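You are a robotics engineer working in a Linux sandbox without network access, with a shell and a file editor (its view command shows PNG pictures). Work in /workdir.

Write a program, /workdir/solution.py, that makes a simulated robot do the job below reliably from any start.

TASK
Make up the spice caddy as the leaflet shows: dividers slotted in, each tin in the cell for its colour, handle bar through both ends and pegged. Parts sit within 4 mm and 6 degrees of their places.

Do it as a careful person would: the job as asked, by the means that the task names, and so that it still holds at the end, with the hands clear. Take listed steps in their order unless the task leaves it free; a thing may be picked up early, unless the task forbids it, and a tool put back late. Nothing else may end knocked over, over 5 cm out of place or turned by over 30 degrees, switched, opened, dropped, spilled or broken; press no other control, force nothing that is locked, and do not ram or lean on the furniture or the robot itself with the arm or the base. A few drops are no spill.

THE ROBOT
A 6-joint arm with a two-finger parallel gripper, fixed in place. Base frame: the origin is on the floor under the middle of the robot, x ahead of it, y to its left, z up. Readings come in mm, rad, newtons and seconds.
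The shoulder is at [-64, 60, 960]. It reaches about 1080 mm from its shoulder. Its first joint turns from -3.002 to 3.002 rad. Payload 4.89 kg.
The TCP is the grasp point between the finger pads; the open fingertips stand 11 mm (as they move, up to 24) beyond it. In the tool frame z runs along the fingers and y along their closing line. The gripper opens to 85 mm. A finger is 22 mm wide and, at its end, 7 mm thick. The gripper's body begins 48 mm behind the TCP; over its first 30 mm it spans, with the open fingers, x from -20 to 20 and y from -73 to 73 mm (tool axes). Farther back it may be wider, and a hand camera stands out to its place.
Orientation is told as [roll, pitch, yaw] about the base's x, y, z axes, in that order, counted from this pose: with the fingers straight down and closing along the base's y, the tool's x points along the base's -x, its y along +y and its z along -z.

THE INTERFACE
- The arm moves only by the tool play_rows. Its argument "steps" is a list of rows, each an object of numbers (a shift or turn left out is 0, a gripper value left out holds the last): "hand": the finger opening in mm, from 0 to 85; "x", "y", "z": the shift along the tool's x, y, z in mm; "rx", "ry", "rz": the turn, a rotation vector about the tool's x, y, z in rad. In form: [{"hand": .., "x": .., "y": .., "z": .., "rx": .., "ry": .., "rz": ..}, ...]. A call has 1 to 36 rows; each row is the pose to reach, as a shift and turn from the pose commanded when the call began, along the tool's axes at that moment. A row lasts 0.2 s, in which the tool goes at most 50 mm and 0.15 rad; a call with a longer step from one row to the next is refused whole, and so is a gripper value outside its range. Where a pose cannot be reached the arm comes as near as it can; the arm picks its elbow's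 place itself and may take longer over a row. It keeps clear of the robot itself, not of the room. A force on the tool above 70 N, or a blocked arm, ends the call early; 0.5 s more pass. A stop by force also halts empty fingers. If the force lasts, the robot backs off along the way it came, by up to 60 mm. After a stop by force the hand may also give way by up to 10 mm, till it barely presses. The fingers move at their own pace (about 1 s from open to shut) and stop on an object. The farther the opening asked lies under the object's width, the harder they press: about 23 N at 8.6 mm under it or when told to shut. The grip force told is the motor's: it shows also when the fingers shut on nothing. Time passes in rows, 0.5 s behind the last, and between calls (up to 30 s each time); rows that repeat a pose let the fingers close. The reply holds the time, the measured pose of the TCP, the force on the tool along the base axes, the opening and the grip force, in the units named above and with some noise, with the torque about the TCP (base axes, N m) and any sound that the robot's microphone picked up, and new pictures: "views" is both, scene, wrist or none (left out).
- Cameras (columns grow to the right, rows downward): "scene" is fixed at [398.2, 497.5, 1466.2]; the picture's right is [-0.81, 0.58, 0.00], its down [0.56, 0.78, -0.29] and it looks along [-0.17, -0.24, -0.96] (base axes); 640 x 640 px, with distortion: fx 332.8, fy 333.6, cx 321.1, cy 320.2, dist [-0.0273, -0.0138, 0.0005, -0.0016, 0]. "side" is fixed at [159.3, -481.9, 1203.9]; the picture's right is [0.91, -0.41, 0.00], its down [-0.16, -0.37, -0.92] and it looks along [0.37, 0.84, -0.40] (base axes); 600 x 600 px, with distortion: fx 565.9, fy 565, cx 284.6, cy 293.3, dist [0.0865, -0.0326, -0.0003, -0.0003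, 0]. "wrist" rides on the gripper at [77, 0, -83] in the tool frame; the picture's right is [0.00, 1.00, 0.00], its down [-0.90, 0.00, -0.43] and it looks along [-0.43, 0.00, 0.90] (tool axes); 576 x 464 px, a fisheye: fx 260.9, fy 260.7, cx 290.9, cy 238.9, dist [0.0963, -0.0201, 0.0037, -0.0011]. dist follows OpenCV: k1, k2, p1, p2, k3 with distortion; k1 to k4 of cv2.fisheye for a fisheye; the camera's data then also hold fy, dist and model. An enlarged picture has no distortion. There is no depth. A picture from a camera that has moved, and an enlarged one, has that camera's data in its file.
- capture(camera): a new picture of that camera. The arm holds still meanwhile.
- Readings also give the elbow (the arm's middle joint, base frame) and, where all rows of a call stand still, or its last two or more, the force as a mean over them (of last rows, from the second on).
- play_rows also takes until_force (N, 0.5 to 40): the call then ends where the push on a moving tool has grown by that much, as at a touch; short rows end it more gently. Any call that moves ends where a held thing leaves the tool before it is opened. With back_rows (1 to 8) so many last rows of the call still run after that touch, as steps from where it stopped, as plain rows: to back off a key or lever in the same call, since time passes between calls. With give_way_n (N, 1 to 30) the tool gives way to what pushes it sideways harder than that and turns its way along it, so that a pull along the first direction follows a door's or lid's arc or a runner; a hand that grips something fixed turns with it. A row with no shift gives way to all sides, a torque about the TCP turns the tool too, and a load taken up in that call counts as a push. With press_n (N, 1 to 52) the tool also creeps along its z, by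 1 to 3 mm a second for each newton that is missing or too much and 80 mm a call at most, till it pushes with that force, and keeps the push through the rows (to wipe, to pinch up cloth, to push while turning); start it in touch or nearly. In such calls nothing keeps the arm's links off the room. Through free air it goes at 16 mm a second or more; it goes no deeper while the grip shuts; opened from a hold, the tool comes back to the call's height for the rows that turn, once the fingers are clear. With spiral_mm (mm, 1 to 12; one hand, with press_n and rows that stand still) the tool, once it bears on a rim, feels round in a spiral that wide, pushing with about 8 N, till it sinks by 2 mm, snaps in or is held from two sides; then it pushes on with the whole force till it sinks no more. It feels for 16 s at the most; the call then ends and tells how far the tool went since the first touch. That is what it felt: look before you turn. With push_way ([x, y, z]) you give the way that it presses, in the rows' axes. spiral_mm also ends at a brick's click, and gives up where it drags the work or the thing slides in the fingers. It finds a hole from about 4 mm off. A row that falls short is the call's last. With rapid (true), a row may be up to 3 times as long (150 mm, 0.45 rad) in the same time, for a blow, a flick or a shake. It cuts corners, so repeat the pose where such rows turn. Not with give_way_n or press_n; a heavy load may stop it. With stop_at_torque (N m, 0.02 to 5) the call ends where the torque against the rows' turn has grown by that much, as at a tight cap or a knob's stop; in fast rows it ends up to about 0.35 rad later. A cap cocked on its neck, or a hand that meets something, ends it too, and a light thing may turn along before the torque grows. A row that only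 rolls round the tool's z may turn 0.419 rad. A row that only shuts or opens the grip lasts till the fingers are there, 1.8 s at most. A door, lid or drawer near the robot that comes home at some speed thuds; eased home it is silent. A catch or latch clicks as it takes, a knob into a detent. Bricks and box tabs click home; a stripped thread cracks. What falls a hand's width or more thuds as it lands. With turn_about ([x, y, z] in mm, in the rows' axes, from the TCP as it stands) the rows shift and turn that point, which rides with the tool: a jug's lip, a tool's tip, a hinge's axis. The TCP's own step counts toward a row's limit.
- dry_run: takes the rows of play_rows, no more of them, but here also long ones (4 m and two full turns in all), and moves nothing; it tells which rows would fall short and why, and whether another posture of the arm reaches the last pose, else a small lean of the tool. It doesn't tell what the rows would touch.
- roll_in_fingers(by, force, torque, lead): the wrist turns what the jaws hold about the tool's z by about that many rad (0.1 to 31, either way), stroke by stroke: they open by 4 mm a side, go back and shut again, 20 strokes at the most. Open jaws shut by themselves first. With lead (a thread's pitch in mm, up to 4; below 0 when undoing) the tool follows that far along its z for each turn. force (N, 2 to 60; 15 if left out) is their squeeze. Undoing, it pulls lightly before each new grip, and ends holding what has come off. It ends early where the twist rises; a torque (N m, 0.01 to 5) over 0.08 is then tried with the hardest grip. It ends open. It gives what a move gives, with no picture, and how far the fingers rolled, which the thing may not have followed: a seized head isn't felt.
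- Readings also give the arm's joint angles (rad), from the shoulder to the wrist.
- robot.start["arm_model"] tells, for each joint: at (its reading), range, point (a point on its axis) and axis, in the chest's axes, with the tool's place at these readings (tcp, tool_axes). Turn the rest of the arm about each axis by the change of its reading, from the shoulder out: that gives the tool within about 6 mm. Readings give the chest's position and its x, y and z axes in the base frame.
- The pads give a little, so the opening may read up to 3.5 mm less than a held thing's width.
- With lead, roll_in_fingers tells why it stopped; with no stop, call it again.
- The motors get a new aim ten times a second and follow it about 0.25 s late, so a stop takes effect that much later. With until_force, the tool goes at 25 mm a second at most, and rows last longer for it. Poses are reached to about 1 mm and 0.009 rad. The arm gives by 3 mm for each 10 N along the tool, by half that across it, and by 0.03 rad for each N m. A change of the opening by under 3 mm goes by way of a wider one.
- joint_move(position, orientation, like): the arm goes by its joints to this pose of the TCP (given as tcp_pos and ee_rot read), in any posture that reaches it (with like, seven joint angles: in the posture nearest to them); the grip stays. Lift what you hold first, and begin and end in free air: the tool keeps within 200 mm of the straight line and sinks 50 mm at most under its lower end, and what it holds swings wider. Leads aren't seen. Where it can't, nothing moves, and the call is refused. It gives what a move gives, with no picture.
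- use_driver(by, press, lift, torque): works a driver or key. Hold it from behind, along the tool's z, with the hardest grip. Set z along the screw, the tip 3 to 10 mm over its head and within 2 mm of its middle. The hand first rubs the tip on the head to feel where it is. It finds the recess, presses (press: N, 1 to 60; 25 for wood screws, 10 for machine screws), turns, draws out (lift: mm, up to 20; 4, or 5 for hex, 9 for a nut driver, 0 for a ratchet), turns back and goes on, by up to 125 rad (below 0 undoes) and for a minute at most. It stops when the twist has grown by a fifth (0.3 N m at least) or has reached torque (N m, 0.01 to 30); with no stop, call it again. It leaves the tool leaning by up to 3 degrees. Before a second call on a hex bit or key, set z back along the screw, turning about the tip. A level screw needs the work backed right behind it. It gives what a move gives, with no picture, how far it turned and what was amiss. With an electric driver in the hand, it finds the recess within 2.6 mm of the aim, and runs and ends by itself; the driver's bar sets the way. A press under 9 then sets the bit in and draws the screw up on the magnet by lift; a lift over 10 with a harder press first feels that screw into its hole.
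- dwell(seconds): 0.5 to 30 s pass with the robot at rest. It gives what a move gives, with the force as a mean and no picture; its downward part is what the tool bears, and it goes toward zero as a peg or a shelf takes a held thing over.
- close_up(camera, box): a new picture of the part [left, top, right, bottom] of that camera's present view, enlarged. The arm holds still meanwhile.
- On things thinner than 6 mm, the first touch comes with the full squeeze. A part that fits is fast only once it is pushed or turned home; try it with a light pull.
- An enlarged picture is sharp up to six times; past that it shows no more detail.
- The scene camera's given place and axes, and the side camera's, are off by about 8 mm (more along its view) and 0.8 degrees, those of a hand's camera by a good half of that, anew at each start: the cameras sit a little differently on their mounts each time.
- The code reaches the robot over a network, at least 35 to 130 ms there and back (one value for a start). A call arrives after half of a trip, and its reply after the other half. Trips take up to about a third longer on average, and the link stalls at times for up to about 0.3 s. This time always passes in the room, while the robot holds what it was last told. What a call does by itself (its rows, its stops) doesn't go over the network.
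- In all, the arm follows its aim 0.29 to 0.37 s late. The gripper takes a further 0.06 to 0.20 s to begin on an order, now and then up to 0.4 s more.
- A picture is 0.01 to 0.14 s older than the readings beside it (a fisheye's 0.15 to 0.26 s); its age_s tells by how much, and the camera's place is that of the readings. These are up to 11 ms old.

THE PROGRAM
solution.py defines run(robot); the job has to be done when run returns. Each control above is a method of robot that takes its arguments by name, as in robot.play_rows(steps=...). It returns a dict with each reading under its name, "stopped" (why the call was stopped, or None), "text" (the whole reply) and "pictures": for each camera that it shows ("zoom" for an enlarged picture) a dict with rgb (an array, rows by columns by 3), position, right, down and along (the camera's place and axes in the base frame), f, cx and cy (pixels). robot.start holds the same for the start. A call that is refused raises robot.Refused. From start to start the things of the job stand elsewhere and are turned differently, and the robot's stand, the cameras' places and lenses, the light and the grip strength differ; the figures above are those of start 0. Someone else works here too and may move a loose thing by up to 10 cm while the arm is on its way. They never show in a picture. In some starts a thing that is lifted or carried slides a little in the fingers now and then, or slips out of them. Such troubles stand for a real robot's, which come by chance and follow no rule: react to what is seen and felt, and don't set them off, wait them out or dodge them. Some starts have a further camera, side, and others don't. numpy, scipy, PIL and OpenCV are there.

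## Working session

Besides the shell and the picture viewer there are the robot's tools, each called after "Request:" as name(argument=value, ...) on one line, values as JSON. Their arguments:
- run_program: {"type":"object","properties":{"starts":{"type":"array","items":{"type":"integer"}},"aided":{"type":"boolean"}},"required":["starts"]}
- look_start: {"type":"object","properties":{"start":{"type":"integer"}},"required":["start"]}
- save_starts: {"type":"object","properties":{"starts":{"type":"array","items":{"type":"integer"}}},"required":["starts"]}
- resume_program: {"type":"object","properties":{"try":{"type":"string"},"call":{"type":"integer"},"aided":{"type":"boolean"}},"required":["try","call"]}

Start 0 reads:
time: 0.0
tcp_pos: [120.7, 430.9, 1057.4]
ee_rot: [0.0, 0.0, 0.0]
force: [0.6, -0.3, 0.1]
moment: [-0.01, -0.01, 0.04]
gripper_width: 85.1
grip_force: 0.0
joint angles: [1.117, -0.164, 0.0, 1.941, 1.777, 1.571, 1.117]
elbow: [22.6, -58.7, 1377.9]
chest position: [0.1, -0.1, 960.0]
chest axes: [[1.0, 0.0, 0.0], [0.0, 1.0, 0.0], [0.0, 0.0, 1.0]]
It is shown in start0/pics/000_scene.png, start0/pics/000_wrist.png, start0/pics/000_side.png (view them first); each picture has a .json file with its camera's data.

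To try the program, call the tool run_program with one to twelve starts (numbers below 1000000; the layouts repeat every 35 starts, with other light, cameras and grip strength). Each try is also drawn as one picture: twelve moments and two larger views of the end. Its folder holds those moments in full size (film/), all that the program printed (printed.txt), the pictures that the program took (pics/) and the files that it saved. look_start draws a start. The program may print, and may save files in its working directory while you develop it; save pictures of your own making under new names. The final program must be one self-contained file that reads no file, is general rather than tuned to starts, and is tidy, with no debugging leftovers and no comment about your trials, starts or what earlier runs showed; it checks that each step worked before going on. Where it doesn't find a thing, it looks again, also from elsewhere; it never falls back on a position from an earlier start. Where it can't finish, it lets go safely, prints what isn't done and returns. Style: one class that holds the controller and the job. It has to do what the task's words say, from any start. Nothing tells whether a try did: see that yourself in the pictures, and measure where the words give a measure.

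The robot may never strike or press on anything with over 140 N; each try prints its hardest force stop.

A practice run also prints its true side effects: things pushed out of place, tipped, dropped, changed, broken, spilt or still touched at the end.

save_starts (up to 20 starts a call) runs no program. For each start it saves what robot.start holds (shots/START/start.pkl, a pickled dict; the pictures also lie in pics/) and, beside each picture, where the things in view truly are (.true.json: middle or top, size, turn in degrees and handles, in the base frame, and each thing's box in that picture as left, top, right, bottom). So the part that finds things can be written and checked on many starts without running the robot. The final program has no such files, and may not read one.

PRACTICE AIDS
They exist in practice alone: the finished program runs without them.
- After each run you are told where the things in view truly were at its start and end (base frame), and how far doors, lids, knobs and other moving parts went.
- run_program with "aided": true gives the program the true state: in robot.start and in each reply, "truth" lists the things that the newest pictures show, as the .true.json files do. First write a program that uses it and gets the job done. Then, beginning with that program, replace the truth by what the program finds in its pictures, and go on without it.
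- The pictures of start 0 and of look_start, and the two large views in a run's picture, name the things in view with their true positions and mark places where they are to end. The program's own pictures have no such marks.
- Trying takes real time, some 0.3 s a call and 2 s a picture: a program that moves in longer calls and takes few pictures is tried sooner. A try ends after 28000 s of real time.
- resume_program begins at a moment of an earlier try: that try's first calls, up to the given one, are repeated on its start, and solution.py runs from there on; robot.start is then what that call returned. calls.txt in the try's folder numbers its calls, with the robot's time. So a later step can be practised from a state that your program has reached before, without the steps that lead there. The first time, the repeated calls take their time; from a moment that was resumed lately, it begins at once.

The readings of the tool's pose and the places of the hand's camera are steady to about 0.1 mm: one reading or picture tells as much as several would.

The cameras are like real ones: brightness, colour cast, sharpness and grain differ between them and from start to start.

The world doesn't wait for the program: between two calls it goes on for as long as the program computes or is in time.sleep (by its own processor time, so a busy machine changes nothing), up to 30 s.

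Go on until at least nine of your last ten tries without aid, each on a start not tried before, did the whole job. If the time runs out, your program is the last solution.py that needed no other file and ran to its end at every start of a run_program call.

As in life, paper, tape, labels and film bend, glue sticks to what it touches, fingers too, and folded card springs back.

```bash
cd /workdir; ls -laR . | head -50; cat start0/pics/*.json; nproc; free -g; python3 -c "import cv2,scipy,numpy;print(cv2.__version__,scipy.__version__,numpy.__version__)"
```

```text
.:
total 16
drwxr-xr-x  4 agent agent 4096 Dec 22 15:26 .
drwxr-xr-x 22 root  root  4096 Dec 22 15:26 ..
drwxr-xr-x  2 agent agent 4096 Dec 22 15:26 pics
drwxr-xr-x  3 agent agent 4096 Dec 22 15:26 start0

./pics:
total 8
drwxr-xr-x 2 agent agent 4096 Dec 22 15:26 .
drwxr-xr-x 4 agent agent 4096 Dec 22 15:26 ..

./start0:
total 12
drwxr-xr-x 3 agent agent 4096 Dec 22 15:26 .
drwxr-xr-x 4 agent agent 4096 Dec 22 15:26 ..
drwxr-xr-x 2 agent agent 4096 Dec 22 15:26 pics

./start0/pics:
total 1460
drwxr-xr-x 2 agent agent   4096 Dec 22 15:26 .
drwxr-xr-x 3 agent agent   4096 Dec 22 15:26 ..
-rw-r--r-- 1 agent agent    273 Jan  1  1970 000_scene.json
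-rw-r--r-- 1 agent agent 618458 Jan  1  1970 000_scene.png
-rw-r--r-- 1 agent agent    275 Jan  1  1970 000_side.json
-rw-r--r-- 1 agent agent 493344 Jan  1  1970 000_side.png
-rw-r--r-- 1 agent agent    269 Jan  1  1970 000_wrist.json
-rw-r--r-- 1 agent agent 359778 Jan  1  1970 000_wrist.png
{"position": [398.2, 497.5, 1466.2], "right": [-0.812, 0.5836, 0.0], "down": [0.558, 0.7763, -0.2933], "along": [-0.1712, -0.2382, -0.956], "f": 332.8, "cx": 321.1, "cy": 320.2, "fy": 333.6, "dist": [-0.0273, -0.0138, 0.0005, -0.0016, 0], "model": "radial", "age_s": 0.068}{"position": [159.3, -481.9, 1203.9], "right": [0.9124, -0.4092, 0.0], "down": [-0.1642, -0.3661, -0.916], "along": [0.3748, 0.8358, -0.4012], "f": 565.9, "cx": 284.6, "cy": 293.3, "fy": 565.0, "dist": [0.0865, -0.0326, -0.0003, -0.0003, 0], "model": "radial", "age_s": 0.08}{"position": [43.8, 430.3, 1139.0], "right": [0.0009, 1.0, 0.0009], "down": [0.9024, -0.0012, 0.4309], "along": [0.4309, 0.0004, -0.9024], "f": 260.9, "cx": 290.9, "cy": 238.9, "fy": 260.7, "dist": [0.0963, -0.0201, 0.0037, -0.0011], "model": "fisheye", "age_s": 0.212}2
               total        used        free      shared  buff/cache   available
Mem:               3           0           3           0           0           3
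Swap:              0           0           0
4.12.0 1.16.1 2.3.5
```

View /workdir/start0/pics/000_scene.png

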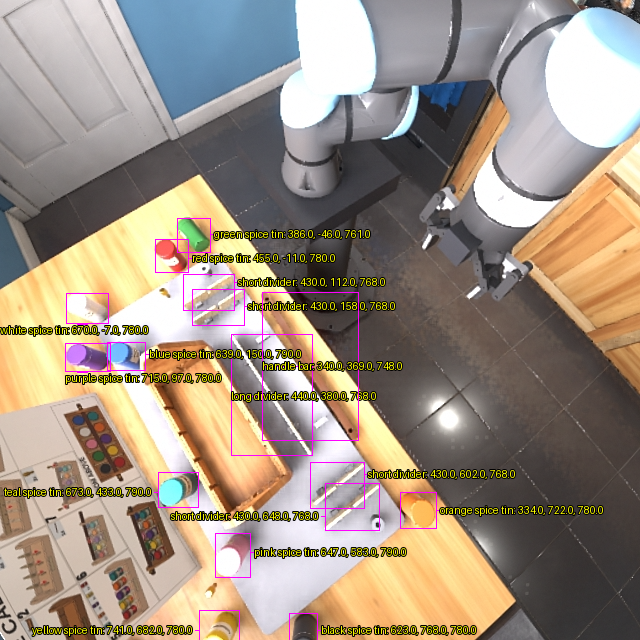

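View /workdir/start0/pics/000_wrist.png

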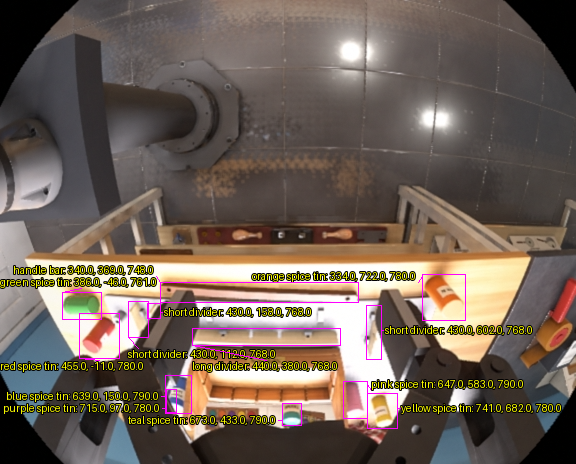

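View /workdir/start0/pics/000_side.png

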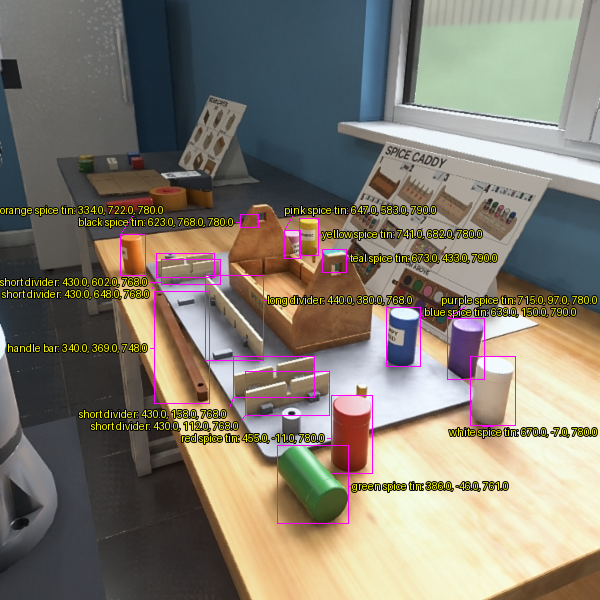

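Request:
save_starts(starts=[0,1,2,3,4,5,6,7,8,9,10,11,12,13,14,15,16,17,18,19])

```text
shots/0: start.pkl, pics/000_scene.true.json, pics/000_wrist.true.json, pics/000_side.true.json
shots/1: start.pkl, pics/000_scene.true.json, pics/000_wrist.true.json, pics/000_side.true.json
shots/2: start.pkl, pics/000_scene.true.json, pics/000_wrist.true.json, pics/000_side.true.json
shots/3: start.pkl, pics/000_scene.true.json, pics/000_wrist.true.json, pics/000_side.true.json
shots/4: start.pkl, pics/000_scene.true.json, pics/000_wrist.true.json, pics/000_side.true.json
shots/5: start.pkl, pics/000_scene.true.json, pics/000_wrist.true.json, pics/000_side.true.json
shots/6: start.pkl, pics/000_scene.true.json, pics/000_wrist.true.json, pics/000_side.true.json
shots/7: start.pkl, pics/000_scene.true.json, pics/000_wrist.true.json, pics/000_side.true.json
shots/8: start.pkl, pics/000_scene.true.json, pics/000_wrist.true.json, pics/000_side.true.json
shots/9: start.pkl, pics/000_scene.true.json, pics/000_wrist.true.json, pics/000_side.true.json
shots/10: start.pkl, pics/000_scene.true.json, pics/000_wrist.true.json, pics/000_side.true.json
shots/11: start.pkl, pics/000_scene.true.json, pics/000_wrist.true.json, pics/000_side.true.json
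shots/12: start.pkl, pics/000_scene.true.json, pics/000_wrist.true.json, pics/000_side.true.json
shots/13: start.pkl, pics/000_scene.true.json, pics/000_wrist.true.json, pics/000_side.true.json
shots/14: start.pkl, pics/000_scene.true.json, pics/000_wrist.true.json, pics/000_side.true.json
shots/15: start.pkl, pics/000_scene.true.json, pics/000_wrist.true.json, pics/000_side.true.json
shots/16: start.pkl, pics/000_scene.true.json, pics/000_wrist.true.json, pics/000_side.true.json
shots/17: start.pkl, pics/000_scene.true.json, pics/000_wrist.true.json, pics/000_side.true.json
shots/18: start.pkl, pics/000_scene.true.json, pics/000_wrist.true.json, pics/000_side.true.json
shots/19: start.pkl, pics/000_scene.true.json, pics/000_wrist.true.json, pics/000_side.true.json
```

```bash
cd /workdir; ls -R shots/0 shots/1; cat shots/0/pics/*scene*.true.json
```

```text
shots/0:
pics
start.pkl

shots/0/pics:
000_scene.json
000_scene.png
000_scene.true.json
000_side.json
000_side.png
000_side.true.json
000_wrist.json
000_wrist.png
000_wrist.true.json

shots/1:
pics
start.pkl

shots/1/pics:
000_scene.json
000_scene.png
000_scene.true.json
000_side.json
000_side.png
000_side.true.json
000_wrist.json
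000_wrist.png
000_wrist.true.json
{"time_s": 0.0, "things": [{"name": "short divider", "centre": [430.0, 602.0, 768.0], "size": [123.0, 5.0, 36.0], "yaw": 0.0, "tilt": 0, "foot_top_z": [750.0, 786.0], "box": [310, 462, 364, 508]}, {"name": "short divider", "centre": [430.0, 648.0, 768.0], "size": [123.0, 5.0, 36.0], "yaw": 0.0, "tilt": 0, "foot_top_z": [750.0, 786.0], "box": [325, 483, 379, 530]}, {"name": "short divider", "centre": [430.0, 158.0, 768.0], "size": [123.0, 5.0, 36.0], "yaw": 0.0, "tilt": 0, "foot_top_z": [750.0, 786.0], "box": [192, 289, 244, 325]}, {"name": "short divider", "centre": [430.0, 112.0, 768.0], "size": [123.0, 5.0, 36.0], "yaw": 0.0, "tilt": 0, "foot_top_z": [750.0, 786.0], "box": [183, 274, 234, 310]}, {"name": "long divider", "centre": [440.0, 380.0, 768.0], "size": [293.0, 5.0, 36.0], "yaw": -90.0, "tilt": 0, "foot_top_z": [750.0, 786.0], "box": [231, 334, 312, 455]}, {"name": "black spice tin", "centre": [623.0, 768.0, 780.0], "size": [44.0, 44.0, 80.0], "yaw": 168.0, "tilt": 0, "foot_top_z": [740.0, 820.0], "box": [289, 613, 317, 667]}, {"name": "green spice tin", "centre": [386.0, -46.0, 761.0], "size": [44.0, 44.0, 80.0], "yaw": 6.0, "tilt": 89, "foot_top_z": [730.0, 793.0], "box": [177, 218, 210, 252]}, {"name": "pink spice tin", "centre": [647.0, 583.0, 790.0], "size": [44.0, 44.0, 80.0], "yaw": 30.0, "tilt": 0, "foot_top_z": [750.0, 830.0], "box": [215, 533, 250, 577]}, {"name": "white spice tin", "centre": [670.0, -7.0, 780.0], "size": [44.0, 44.0, 80.0], "yaw": 172.0, "tilt": 0, "foot_top_z": [740.0, 820.0], "box": [66, 293, 108, 323]}, {"name": "blue spice tin", "centre": [639.0, 150.0, 790.0], "size": [44.0, 44.0, 80.0], "yaw": -97.0, "tilt": 0, "foot_top_z": [750.0, 830.0], "box": [107, 342, 145, 370]}, {"name": "red spice tin",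 "centre": [455.0, -11.0, 780.0], "size": [44.0, 44.0, 80.0], "yaw": 133.0, "tilt": 0, "foot_top_z": [740.0, 820.0], "box": [155, 239, 188, 272]}, {"name": "yellow spice tin", "centre": [741.0, 682.0, 780.0], "size": [44.0, 44.0, 80.0], "yaw": -48.0, "tilt": 0, "foot_top_z": [740.0, 820.0], "box": [199, 610, 239, 666]}, {"name": "purple spice tin", "centre": [715.0, 97.0, 780.0], "size": [44.0, 44.0, 80.0], "yaw": 94.0, "tilt": 0, "foot_top_z": [740.0, 820.0], "box": [65, 343, 110, 371]}, {"name": "orange spice tin", "centre": [334.0, 722.0, 780.0], "size": [44.0, 44.0, 80.0], "yaw": -105.0, "tilt": 0, "foot_top_z": [740.0, 820.0], "box": [400, 492, 436, 528]}, {"name": "teal spice tin", "centre": [673.0, 433.0, 790.0], "size": [44.0, 44.0, 80.0], "yaw": -88.0, "tilt": 0, "foot_top_z": [750.0, 830.0], "box": [158, 472, 198, 507]}, {"name": "handle bar", "centre": [340.0, 369.0, 748.0], "size": [380.0, 16.0, 16.0], "yaw": 87.0, "tilt": 0, "foot_top_z": [740.0, 756.0], "box": [262, 292, 358, 440]}]}
```

Request:
save_starts(starts=[20,21,22,23,24,25,26,27,28,29,30,31,32,33,34,35,36,37,38,39])

```text
shots/20: start.pkl, pics/000_scene.true.json, pics/000_wrist.true.json, pics/000_side.true.json
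shots/21: start.pkl, pics/000_scene.true.json, pics/000_wrist.true.json, pics/000_side.true.json
shots/22: start.pkl, pics/000_scene.true.json, pics/000_wrist.true.json, pics/000_side.true.json
shots/23: start.pkl, pics/000_scene.true.json, pics/000_wrist.true.json, pics/000_side.true.json
shots/24: start.pkl, pics/000_scene.true.json, pics/000_wrist.true.json, pics/000_side.true.json
shots/25: start.pkl, pics/000_scene.true.json, pics/000_wrist.true.json, pics/000_side.true.json
shots/26: start.pkl, pics/000_scene.true.json, pics/000_wrist.true.json, pics/000_side.true.json
shots/27: start.pkl, pics/000_scene.true.json, pics/000_wrist.true.json, pics/000_side.true.json
shots/28: start.pkl, pics/000_scene.true.json, pics/000_wrist.true.json, pics/000_side.true.json
shots/29: start.pkl, pics/000_scene.true.json, pics/000_wrist.true.json, pics/000_side.true.json
shots/30: start.pkl, pics/000_scene.true.json, pics/000_wrist.true.json, pics/000_side.true.json
shots/31: start.pkl, pics/000_scene.true.json, pics/000_wrist.true.json, pics/000_side.true.json
shots/32: start.pkl, pics/000_scene.true.json, pics/000_wrist.true.json, pics/000_side.true.json
shots/33: start.pkl, pics/000_scene.true.json, pics/000_wrist.true.json, pics/000_side.true.json
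shots/34: start.pkl, pics/000_scene.true.json, pics/000_wrist.true.json, pics/000_side.true.json
shots/35: start.pkl, pics/000_scene.true.json, pics/000_wrist.true.json, pics/000_side.true.json
shots/36: start.pkl, pics/000_scene.true.json, pics/000_wrist.true.json, pics/000_side.true.json
shots/37: start.pkl, pics/000_scene.true.json, pics/000_wrist.true.json, pics/000_side.true.json
shots/38: start.pkl, pics/000_scene.true.json, pics/000_wrist.true.json, pics/000_side.true.json
shots/39: start.pkl, pics/000_scene.true.json, pics/000_wrist.true.json, pics/000_side.true.json
```

```bash
cd /workdir; python3 -c "
import pickle
s=pickle.load(open('shots/0/start.pkl','rb'))
for k,v in s.items():
    if k!='pictures': print(k,v)
for k,v in s['pictures'].items():
    print(k,{a:b for a,b in v.items() if a!='rgb'})
"
python3 -c "
import pickle,json,glob
for i in range(40):
    s=pickle.load(open(f'shots/{i}/start.pkl','rb'))
    T={}
    for f in glob.glob(f'shots/{i}/pics/*.true.json'):
        for t in json.load(open(f))['things']: T[(t['name'],tuple(t['centre']))]=t
    print(i,s['tcp_pos'],s['ee_rot'],s['chest position'] if 'chest position' in s else s.get('chest_position'),list(s['pictures']),s['pictures']['scene']['position'],len(T))
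    print('   ',[(t['name'][:5],t['centre'],t['size'],t['yaw']) for t in T.values() if t['name'] in('long divider','handle bar')], [t['name'] for t in T.values() if t['tilt']>10])
"
```

```text
stopped None
text time: 0.0
tcp_pos: [120.7, 430.9, 1057.4]
ee_rot: [0.0, 0.0, 0.0]
force: [0.6, -0.3, 0.1]
moment: [-0.01, -0.01, 0.04]
gripper_width: 85.1
grip_force: 0.0
joint angles: [1.117, -0.164, 0.0, 1.941, 1.777, 1.571, 1.117]
elbow: [22.6, -58.7, 1377.9]
chest position: [0.1, -0.1, 960.0]
chest axes: [[1.0, 0.0, 0.0], [0.0, 1.0, 0.0], [0.0, 0.0, 1.0]]
time 0.0
tcp_pos [120.7, 430.9, 1057.4]
ee_rot [0.0, 0.0, 0.0]
force [0.6, -0.3, 0.1]
moment [-0.01, -0.01, 0.04]
gripper_width 85.1
grip_force 0.0
joint angles [1.117, -0.164, 0.0, 1.941, 1.777, 1.571, 1.117]
elbow [22.6, -58.7, 1377.9]
chest position [0.1, -0.1, 960.0]
chest axes [[1.0, 0.0, 0.0], [0.0, 1.0, 0.0], [0.0, 0.0, 1.0]]
arm_model {'at': [1.11788, -0.16458, 0.0, 1.94063, 1.77587, 1.5708, 1.11788], 'range': [[-2.96706, 2.96706], [-1.65806, 1.95477], [0.0, 0.0], [0.03491, 2.86234], [-1.15192, 4.76475], [-2.96706, 2.96706], [-3.05433, 3.05433]], 'point': [[60.0, 0.0, 0.0], [-64.1, 60.4, 0.0], [-64.1, 60.4, 0.0], [23.2, -59.6, 419.3], [191.2, 285.5, 339.4], [77.0, 341.1, 339.4], [120.7, 431.0, 239.4]], 'axis': [[0.0, 0.0, 1.0], [-0.8992, 0.4376, 0.0], [0.0, 0.0, 0.0], [-0.8992, 0.4376, 0.0], [0.8992, -0.4376, 0.0], [-0.4376, -0.8992, 0.0], [0.0, 0.0, -1.0]], 'slides': [False, False, False, False, False, False, False], 'tcp': [120.7, 431.0, 97.4], 'tool_axes': [[-1.0, 0.0, 0.0], [0.0, 1.0, 0.0], [0.0, 0.0, -1.0]]}
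scene {'position': array([ 398.2,  497.5, 1466.2]), 'right': array([-0.812 ,  0.5836,  0.    ]), 'down': array([ 0.558 ,  0.7763, -0.2933]), 'along': array([-0.1712, -0.2382, -0.956 ]), 'f': 332.8, 'cx': 321.1, 'cy': 320.2, 'fy': 333.6, 'dist': array([-0.0273, -0.0138,  0.0005, -0.0016,  0.    ]), 'model': 'radial', 'age_s': 0.068}
wrist {'position': array([  43.8,  430.3, 1139. ]), 'right': array([9.e-04, 1.e+00, 9.e-04]), 'down': array([ 0.9024, -0.0012,  0.4309]), 'along': array([ 4.309e-01,  4.000e-04, -9.024e-01]), 'f': 260.9, 'cx': 290.9, 'cy': 238.9, 'fy': 260.7, 'dist': array([ 0.0963, -0.0201,  0.0037, -0.0011]), 'model': 'fisheye', 'age_s': 0.212}
side {'position': array([ 159.3, -481.9, 1203.9]), 'right': array([ 0.9124, -0.4092,  0.    ]), 'down': array([-0.1642, -0.3661, -0.916 ]), 'along': array([ 0.3748,  0.8358, -0.4012]), 'f': 565.9, 'cx': 284.6, 'cy': 293.3, 'fy': 565.0, 'dist': array([ 0.0865, -0.0326, -0.0003, -0.0003,  0.    ]), 'model': 'radial', 'age_s': 0.08}
0 [120.7, 430.9, 1057.4] [0.0, 0.0, 0.0] [0.1, -0.1, 960.0] ['scene', 'wrist', 'side'] [ 398.2  497.5 1466.2] 16
    [('long ', [440.0, 380.0, 768.0], [293.0, 5.0, 36.0], -90.0), ('handl', [340.0, 369.0, 748.0], [380.0, 16.0, 16.0], 87.0)] ['green spice tin']
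1 [319.5, 487.7, 1092.8] [0.0, 0.0, 0.0] [-0.1, 0.0, 960.1] ['scene', 'wrist', 'side'] [ 400.5  644.5 1307.3] 16
    [('long ', [640.0, 330.0, 768.0], [293.0, 5.0, 36.0], -90.0), ('handl', [521.0, 634.0, 748.0], [380.0, 16.0, 16.0], 90.0)] []
2 [517.1, 53.5, 1103.8] [0.0, 0.0, 0.0] [-0.1, -0.2, 960.0] ['scene', 'wrist', 'side'] [ 223.9 -641.4 1471.6] 16
    [('long ', [540.0, 330.0, 768.0], [293.0, 5.0, 36.0], -90.0), ('handl', [488.0, 330.0, 768.0], [380.0, 16.0, 16.0], -90.0)] ['blue spice tin']
3 [594.2, 87.1, 1043.0] [0.0, 0.0, 0.0] [0.1, -0.0, 960.0] ['scene', 'wrist', 'side'] [ 226.1  647.4 1308.1] 16
    [('long ', [540.0, 430.0, 768.0], [293.0, 5.0, 36.0], -90.0), ('handl', [488.0, 430.0, 768.0], [380.0, 16.0, 16.0], -90.0)] ['blue spice tin']
4 [557.2, 60.1, 1015.4] [0.0, 0.0, 0.0] [0.1, -0.0, 959.9] ['scene', 'wrist', 'side'] [ 404.1  645.5 1307.7] 16
    [('long ', [590.0, 330.0, 768.0], [293.0, 5.0, 36.0], -90.0), ('handl', [484.0, 160.0, 748.0], [380.0, 16.0, 16.0], 87.0)] ['black spice tin', 'blue spice tin', 'purple spice tin', 'teal spice tin']
5 [551.9, 98.1, 1051.2] [0.0, 0.0, 0.001] [0.1, 0.1, 960.1] ['scene', 'wrist', 'side'] [ 227.2 -496.  1469.7] 16
    [('long ', [640.0, -270.0, 768.0], [293.0, 5.0, 36.0], -90.0), ('handl', [588.0, -270.0, 768.0], [380.0, 16.0, 16.0], -90.0)] ['green spice tin', 'blue spice tin', 'orange spice tin']
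6 [331.8, 427.5, 1065.0] [0.0, 0.0, 0.002] [0.0, -0.1, 960.0] ['scene', 'wrist', 'side'] [ 398.   646.7 1466.4] 16
    [('long ', [490.0, 380.0, 768.0], [293.0, 5.0, 36.0], -90.0), ('handl', [438.0, 380.0, 768.0], [380.0, 16.0, 16.0], -90.0)] ['pink spice tin', 'orange spice tin']
7 [450.9, 353.7, 1068.6] [0.0, 0.0, 0.0] [0.0, 0.1, 960.0] ['scene', 'wrist', 'side'] [  55.5  499.2 1467.3] 16
    [('long ', [440.0, 430.0, 768.0], [293.0, 5.0, 36.0], -90.0), ('handl', [388.0, 430.0, 768.0], [380.0, 16.0, 16.0], -90.0)] []
8 [464.3, -389.2, 1081.0] [0.0, 0.0, 0.0] [0.0, 0.0, 960.0] ['scene', 'wrist', 'side'] [ 403.9  641.8 1311. ] 16
    [('long ', [640.0, -170.0, 768.0], [293.0, 5.0, 36.0], -90.0), ('handl', [588.0, -170.0, 768.0], [380.0, 16.0, 16.0], -90.0)] []
9 [236.4, 481.3, 1050.4] [0.0, 0.0, 0.0] [-0.1, -0.1, 960.1] ['scene', 'wrist', 'side'] [ 402.6 -641.4 1310.9] 16
    [('long ', [590.0, 330.0, 768.0], [293.0, 5.0, 36.0], -90.0), ('handl', [538.0, 330.0, 768.0], [380.0, 16.0, 16.0], -90.0)] ['pink spice tin']
10 [183.0, 567.5, 1073.7] [0.0, 0.0, 0.0] [0.1, 0.1, 959.9] ['scene', 'wrist', 'side'] [ 399.5  498.3 1465.8] 16
    [('long ', [440.0, 330.0, 768.0], [293.0, 5.0, 36.0], -90.0), ('handl', [388.0, 330.0, 768.0], [380.0, 16.0, 16.0], -90.0)] ['white spice tin', 'teal spice tin']
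11 [563.6, -282.3, 1045.7] [0.0, 0.0, 0.0] [-0.0, 0.0, 960.1] ['scene', 'wrist', 'side'] [ 400.2 -647.3 1306.1] 16
    [('long ', [403.0, -431.0, 768.0], [293.0, 5.0, 36.0], -135.0), ('handl', [366.0, -395.0, 768.0], [380.0, 16.0, 16.0], -135.0)] ['black spice tin']
12 [521.8, 204.7, 1059.2] [0.0, 0.0, 0.0] [0.1, 0.0, 960.1] ['scene', 'wrist', 'side'] [ 224.9 -644.6 1468.7] 16
    [('long ', [640.0, -170.0, 768.0], [293.0, 5.0, 36.0], -90.0), ('handl', [588.0, -170.0, 768.0], [380.0, 16.0, 16.0], -90.0)] ['black spice tin', 'yellow spice tin', 'teal spice tin']
13 [470.2, 217.6, 1019.2] [0.0, 0.0, 0.0] [0.0, 0.1, 960.1] ['scene', 'wrist', 'side'] [ 403.7  647.4 1466.8] 16
    [('long ', [590.0, 380.0, 768.0], [293.0, 5.0, 36.0], -90.0), ('handl', [538.0, 380.0, 768.0], [380.0, 16.0, 16.0], -90.0)] ['white spice tin']
14 [556.2, 286.1, 1055.5] [0.0, -0.002, 0.0] [0.0, 0.1, 960.0] ['scene', 'wrist', 'side'] [ 402.7  497.1 1306.5] 16
    [('long ', [440.0, 430.0, 768.0], [293.0, 5.0, 36.0], -90.0), ('handl', [325.0, 382.0, 748.0], [380.0, 16.0, 16.0], -97.0)] ['pink spice tin']
15 [451.3, 345.2, 1064.9] [0.0, 0.0, 0.0] [0.0, -0.1, 960.0] ['scene', 'wrist', 'side'] [ 405.3 -492.6 1311.2] 16
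    [('long ', [540.0, 230.0, 768.0], [293.0, 5.0, 36.0], -90.0), ('handl', [488.0, 230.0, 768.0], [380.0, 16.0, 16.0], -90.0)] ['teal spice tin']
16 [522.4, 187.6, 1106.1] [0.0, 0.0, 0.0] [0.0, 0.1, 960.1] ['scene', 'wrist', 'side'] [ 403.8  498.1 1306.6] 16
    [('long ', [540.0, 330.0, 768.0], [293.0, 5.0, 36.0], -90.0), ('handl', [488.0, 330.0, 768.0], [380.0, 16.0, 16.0], -90.0)] ['yellow spice tin', 'orange spice tin', 'teal spice tin']
17 [309.0, -499.5, 1064.5] [0.0, 0.0, 0.0] [0.1, 0.1, 960.2] ['scene', 'wrist', 'side'] [ 399.8 -648.2 1465.9] 16
    [('long ', [403.0, -431.0, 768.0], [293.0, 5.0, 36.0], -135.0), ('handl', [366.0, -395.0, 768.0], [380.0, 16.0, 16.0], -135.0)] ['yellow spice tin', 'purple spice tin']
18 [439.2, 309.1, 1046.2] [0.0, 0.002, 0.002] [0.1, 0.1, 960.1] ['scene', 'wrist', 'side'] [ 402.1  649.7 1306. ] 16
    [('long ', [490.0, 480.0, 768.0], [293.0, 5.0, 36.0], -90.0), ('handl', [438.0, 480.0, 768.0], [380.0, 16.0, 16.0], -90.0)] ['white spice tin', 'orange spice tin']
19 [443.7, 422.6, 1070.4] [0.0, 0.0, 0.0] [0.1, 0.1, 959.9] ['scene', 'wrist', 'side'] [ 403.1 -640.9 1311.9] 16
    [('long ', [490.0, 380.0, 768.0], [293.0, 5.0, 36.0], -90.0), ('handl', [438.0, 380.0, 768.0], [380.0, 16.0, 16.0], -90.0)] []
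20 [548.6, -114.6, 1091.7] [0.0, 0.0, 0.0] [-0.0, -0.1, 959.9] ['scene', 'wrist', 'side'] [ 400.9 -645.4 1466.9] 16
    [('long ', [474.0, -361.0, 768.0], [293.0, 5.0, 36.0], -135.0), ('handl', [407.0, -278.0, 754.0], [380.0, 16.0, 16.0], 56.0)] ['orange spice tin']
21 [485.7, 274.1, 1041.4] [0.0, 0.0, 0.0] [-0.1, -0.2, 960.0] ['scene', 'wrist', 'side'] [  57.3  498.5 1308.8] 16
    [('long ', [490.0, 380.0, 768.0], [293.0, 5.0, 36.0], -90.0), ('handl', [438.0, 380.0, 768.0], [380.0, 16.0, 16.0], -90.0)] ['green spice tin']
22 [203.1, 550.4, 1085.0] [0.0, 0.0, 0.0] [0.0, -0.0, 960.0] ['scene', 'wrist', 'side'] [ 399.4  646.2 1466.5] 16
    [('long ', [440.0, 430.0, 768.0], [293.0, 5.0, 36.0], -90.0), ('handl', [388.0, 430.0, 768.0], [380.0, 16.0, 16.0], -90.0)] ['green spice tin', 'pink spice tin', 'purple spice tin']
23 [403.8, -429.5, 1084.6] [0.0, 0.0, 0.0] [0.1, -0.0, 959.8] ['scene', 'wrist', 'side'] [ 400.1 -649.  1305.8] 16
    [('long ', [474.0, -361.0, 768.0], [293.0, 5.0, 36.0], -135.0), ('handl', [437.0, -324.0, 768.0], [380.0, 16.0, 16.0], -135.0)] ['purple spice tin']
24 [536.3, 145.4, 1077.6] [0.0, 0.0, 0.0] [-0.1, 0.1, 959.8] ['scene', 'wrist', 'side'] [ 227.3 -495.6 1470. ] 16
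    [('long ', [640.0, -170.0, 768.0], [293.0, 5.0, 36.0], -90.0), ('handl', [588.0, -170.0, 768.0], [380.0, 16.0, 16.0], -90.0)] ['teal spice tin']
25 [298.0, 322.3, 1070.0] [0.0, 0.0, 0.0] [0.2, -0.1, 960.0] ['scene', 'wrist', 'side'] [ 404.5 -641.3 1472.5] 16
    [('long ', [540.0, 330.0, 768.0], [293.0, 5.0, 36.0], -90.0), ('handl', [488.0, 330.0, 768.0], [380.0, 16.0, 16.0], -90.0)] ['blue spice tin']
26 [328.3, 443.3, 1055.2] [0.0, 0.0, 0.002] [0.1, -0.1, 960.1] ['scene', 'wrist', 'side'] [ 402.1  647.8 1466.2] 16
    [('long ', [540.0, 480.0, 768.0], [293.0, 5.0, 36.0], -90.0), ('handl', [488.0, 480.0, 768.0], [380.0, 16.0, 16.0], -90.0)] ['white spice tin', 'purple spice tin']
27 [483.4, 263.8, 1069.4] [0.0, 0.0, 0.0] [-0.3, 0.1, 959.9] ['scene', 'wrist', 'side'] [  58.1  499.  1309.1] 16
    [('long ', [490.0, 380.0, 768.0], [293.0, 5.0, 36.0], -90.0), ('handl', [380.0, 391.0, 748.0], [380.0, 16.0, 16.0], 93.0)] ['yellow spice tin']
28 [238.3, 362.8, 1075.7] [0.0, 0.0, 0.0] [-0.0, -0.0, 960.2] ['scene', 'wrist', 'side'] [ 400.2  645.8 1466.6] 16
    [('long ', [540.0, 330.0, 768.0], [293.0, 5.0, 36.0], -90.0), ('handl', [488.0, 330.0, 768.0], [380.0, 16.0, 16.0], -90.0)] []
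29 [627.6, 111.0, 1118.2] [0.0, 0.0, 0.0] [-0.1, 0.1, 960.1] ['scene', 'wrist', 'side'] [ 226.   498.1 1467.8] 16
    [('long ', [490.0, 330.0, 768.0], [293.0, 5.0, 36.0], -90.0), ('handl', [438.0, 330.0, 768.0], [380.0, 16.0, 16.0], -90.0)] ['blue spice tin']
30 [447.3, -392.8, 1014.7] [0.0, 0.0, 0.002] [-0.1, -0.3, 960.1] ['scene', 'wrist', 'side'] [ 403.2  494.1 1468.1] 16
    [('long ', [640.0, -70.0, 768.0], [293.0, 5.0, 36.0], -90.0), ('handl', [588.0, -70.0, 768.0], [380.0, 16.0, 16.0], -90.0)] ['purple spice tin', 'teal spice tin']
31 [547.2, 27.1, 1091.2] [0.0, 0.0, 0.0] [-0.1, -0.2, 959.8] ['scene', 'wrist', 'side'] [ 402.4  648.7 1306.1] 16
    [('long ', [490.0, 380.0, 768.0], [293.0, 5.0, 36.0], -90.0), ('handl', [438.0, 380.0, 768.0], [380.0, 16.0, 16.0], -90.0)] ['blue spice tin', 'purple spice tin', 'orange spice tin']
32 [320.6, 371.4, 1035.1] [0.0, 0.0, 0.0] [0.0, 0.0, 959.9] ['scene', 'wrist', 'side'] [ 399.7  647.  1466.2] 16
    [('long ', [490.0, 380.0, 768.0], [293.0, 5.0, 36.0], -90.0), ('handl', [438.0, 380.0, 768.0], [380.0, 16.0, 16.0], -90.0)] ['red spice tin']
33 [388.2, 504.3, 1109.8] [0.0, 0.0, 0.0] [0.1, -0.2, 960.1] ['scene', 'wrist', 'side'] [ 401.2 -491.5 1310.2] 16
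    [('long ', [590.0, 380.0, 768.0], [293.0, 5.0, 36.0], -90.0), ('handl', [538.0, 380.0, 768.0], [380.0, 16.0, 16.0], -90.0)] ['red spice tin']
34 [212.4, 495.7, 1045.5] [0.0, 0.0, 0.0] [-0.1, 0.0, 960.1] ['scene', 'wrist', 'side'] [ 399.7  498.9 1465.7] 16
    [('long ', [490.0, 380.0, 768.0], [293.0, 5.0, 36.0], -90.0), ('handl', [438.0, 380.0, 768.0], [380.0, 16.0, 16.0], -90.0)] ['green spice tin', 'blue spice tin', 'orange spice tin']
35 [351.6, 368.6, 1121.2] [0.0, 0.0, 0.0] [0.0, -0.0, 959.9] ['scene', 'wrist', 'side'] [ 220.9 -489.3 1470.3] 16
    [('long ', [440.0, 380.0, 768.0], [293.0, 5.0, 36.0], -90.0), ('handl', [340.0, 369.0, 748.0], [380.0, 16.0, 16.0], 87.0)] ['green spice tin']
36 [560.2, 25.0, 1102.3] [0.0, -0.002, 0.0] [-0.1, -0.0, 960.2] ['scene', 'wrist', 'side'] [  56.   496.2 1468.5] 16
    [('long ', [640.0, 330.0, 768.0], [293.0, 5.0, 36.0], -90.0), ('handl', [521.0, 634.0, 748.0], [380.0, 16.0, 16.0], 90.0)] []
37 [554.9, -79.5, 1071.5] [0.0, 0.0, 0.0] [0.1, -0.1, 959.8] ['scene', 'wrist', 'side'] [  55.9  497.  1468.1] 16
    [('long ', [540.0, 330.0, 768.0], [293.0, 5.0, 36.0], -90.0), ('handl', [488.0, 330.0, 768.0], [380.0, 16.0, 16.0], -90.0)] ['blue spice tin']
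38 [100.4, 592.9, 1050.4] [0.0, 0.0, 0.0] [0.1, -0.1, 960.0] ['scene', 'wrist', 'side'] [ 397.5  645.7 1467. ] 16
    [('long ', [540.0, 430.0, 768.0], [293.0, 5.0, 36.0], -90.0), ('handl', [488.0, 430.0, 768.0], [380.0, 16.0, 16.0], -90.0)] ['blue spice tin']
39 [620.3, -52.1, 1046.7] [0.0, 0.0, 0.0] [0.1, -0.1, 959.9] ['scene', 'wrist', 'side'] [ 226.5  496.9 1308.5] 16
    [('long ', [590.0, 330.0, 768.0], [293.0, 5.0, 36.0], -90.0), ('handl', [484.0, 160.0, 748.0], [380.0, 16.0, 16.0], 87.0)] ['black spice tin', 'blue spice tin', 'purple spice tin', 'teal spice tin']
```

```bash
cd /workdir; mkdir -p w; cat > w/mont.py <<'E'
import cv2,numpy as np,sys
def mont(files,cols,w,out,labels=None):
    ims=[]
    for k,f in enumerate(files):
        im=cv2.imread(f) if isinstance(f,str) else f
        h=int(im.shape[0]*w/im.shape[1]); im=cv2.resize(im,(w,h),interpolation=cv2.INTER_AREA if w<im.shape[1] else cv2.INTER_CUBIC)
        cv2.putText(im,str(labels[k]) if labels else (f[-24:] if isinstance(f,str) else str(k)),(4,14),0,0.45,(0,255,255),1)
        ims.append(im)
    H=max(i.shape[0] for i in ims)
    ims=[np.pad(i,((0,H-i.shape[0]),(0,0),(0,0))) for i in ims]
    while len(ims)%cols: ims.append(np.zeros_like(ims[0]))
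    cv2.imwrite(out,np.vstack([np.hstack(ims[i:i+cols]) for i in range(0,len(ims),cols)]))
if __name__=='__main__':
    mont(sys.argv[4:],int(sys.argv[2]),int(sys.argv[3]),sys.argv[1])
E
python3 w/mont.py w/m1.jpg 3 600 $(for i in 1 2 3 4 5 6 7 8 9; do echo shots/$i/pics/000_side.png; done)
python3 w/mont.py w/m2.jpg 3 600 $(for i in 1 2 3 4 5 6 7 8 9; do echo shots/$i/pics/000_scene.png; done)
python3 w/mont.py w/m3.jpg 3 576 $(for i in 1 2 3 4 5 6 7 8 9; do echo shots/$i/pics/000_wrist.png; done)
```

```text
(no output)
```

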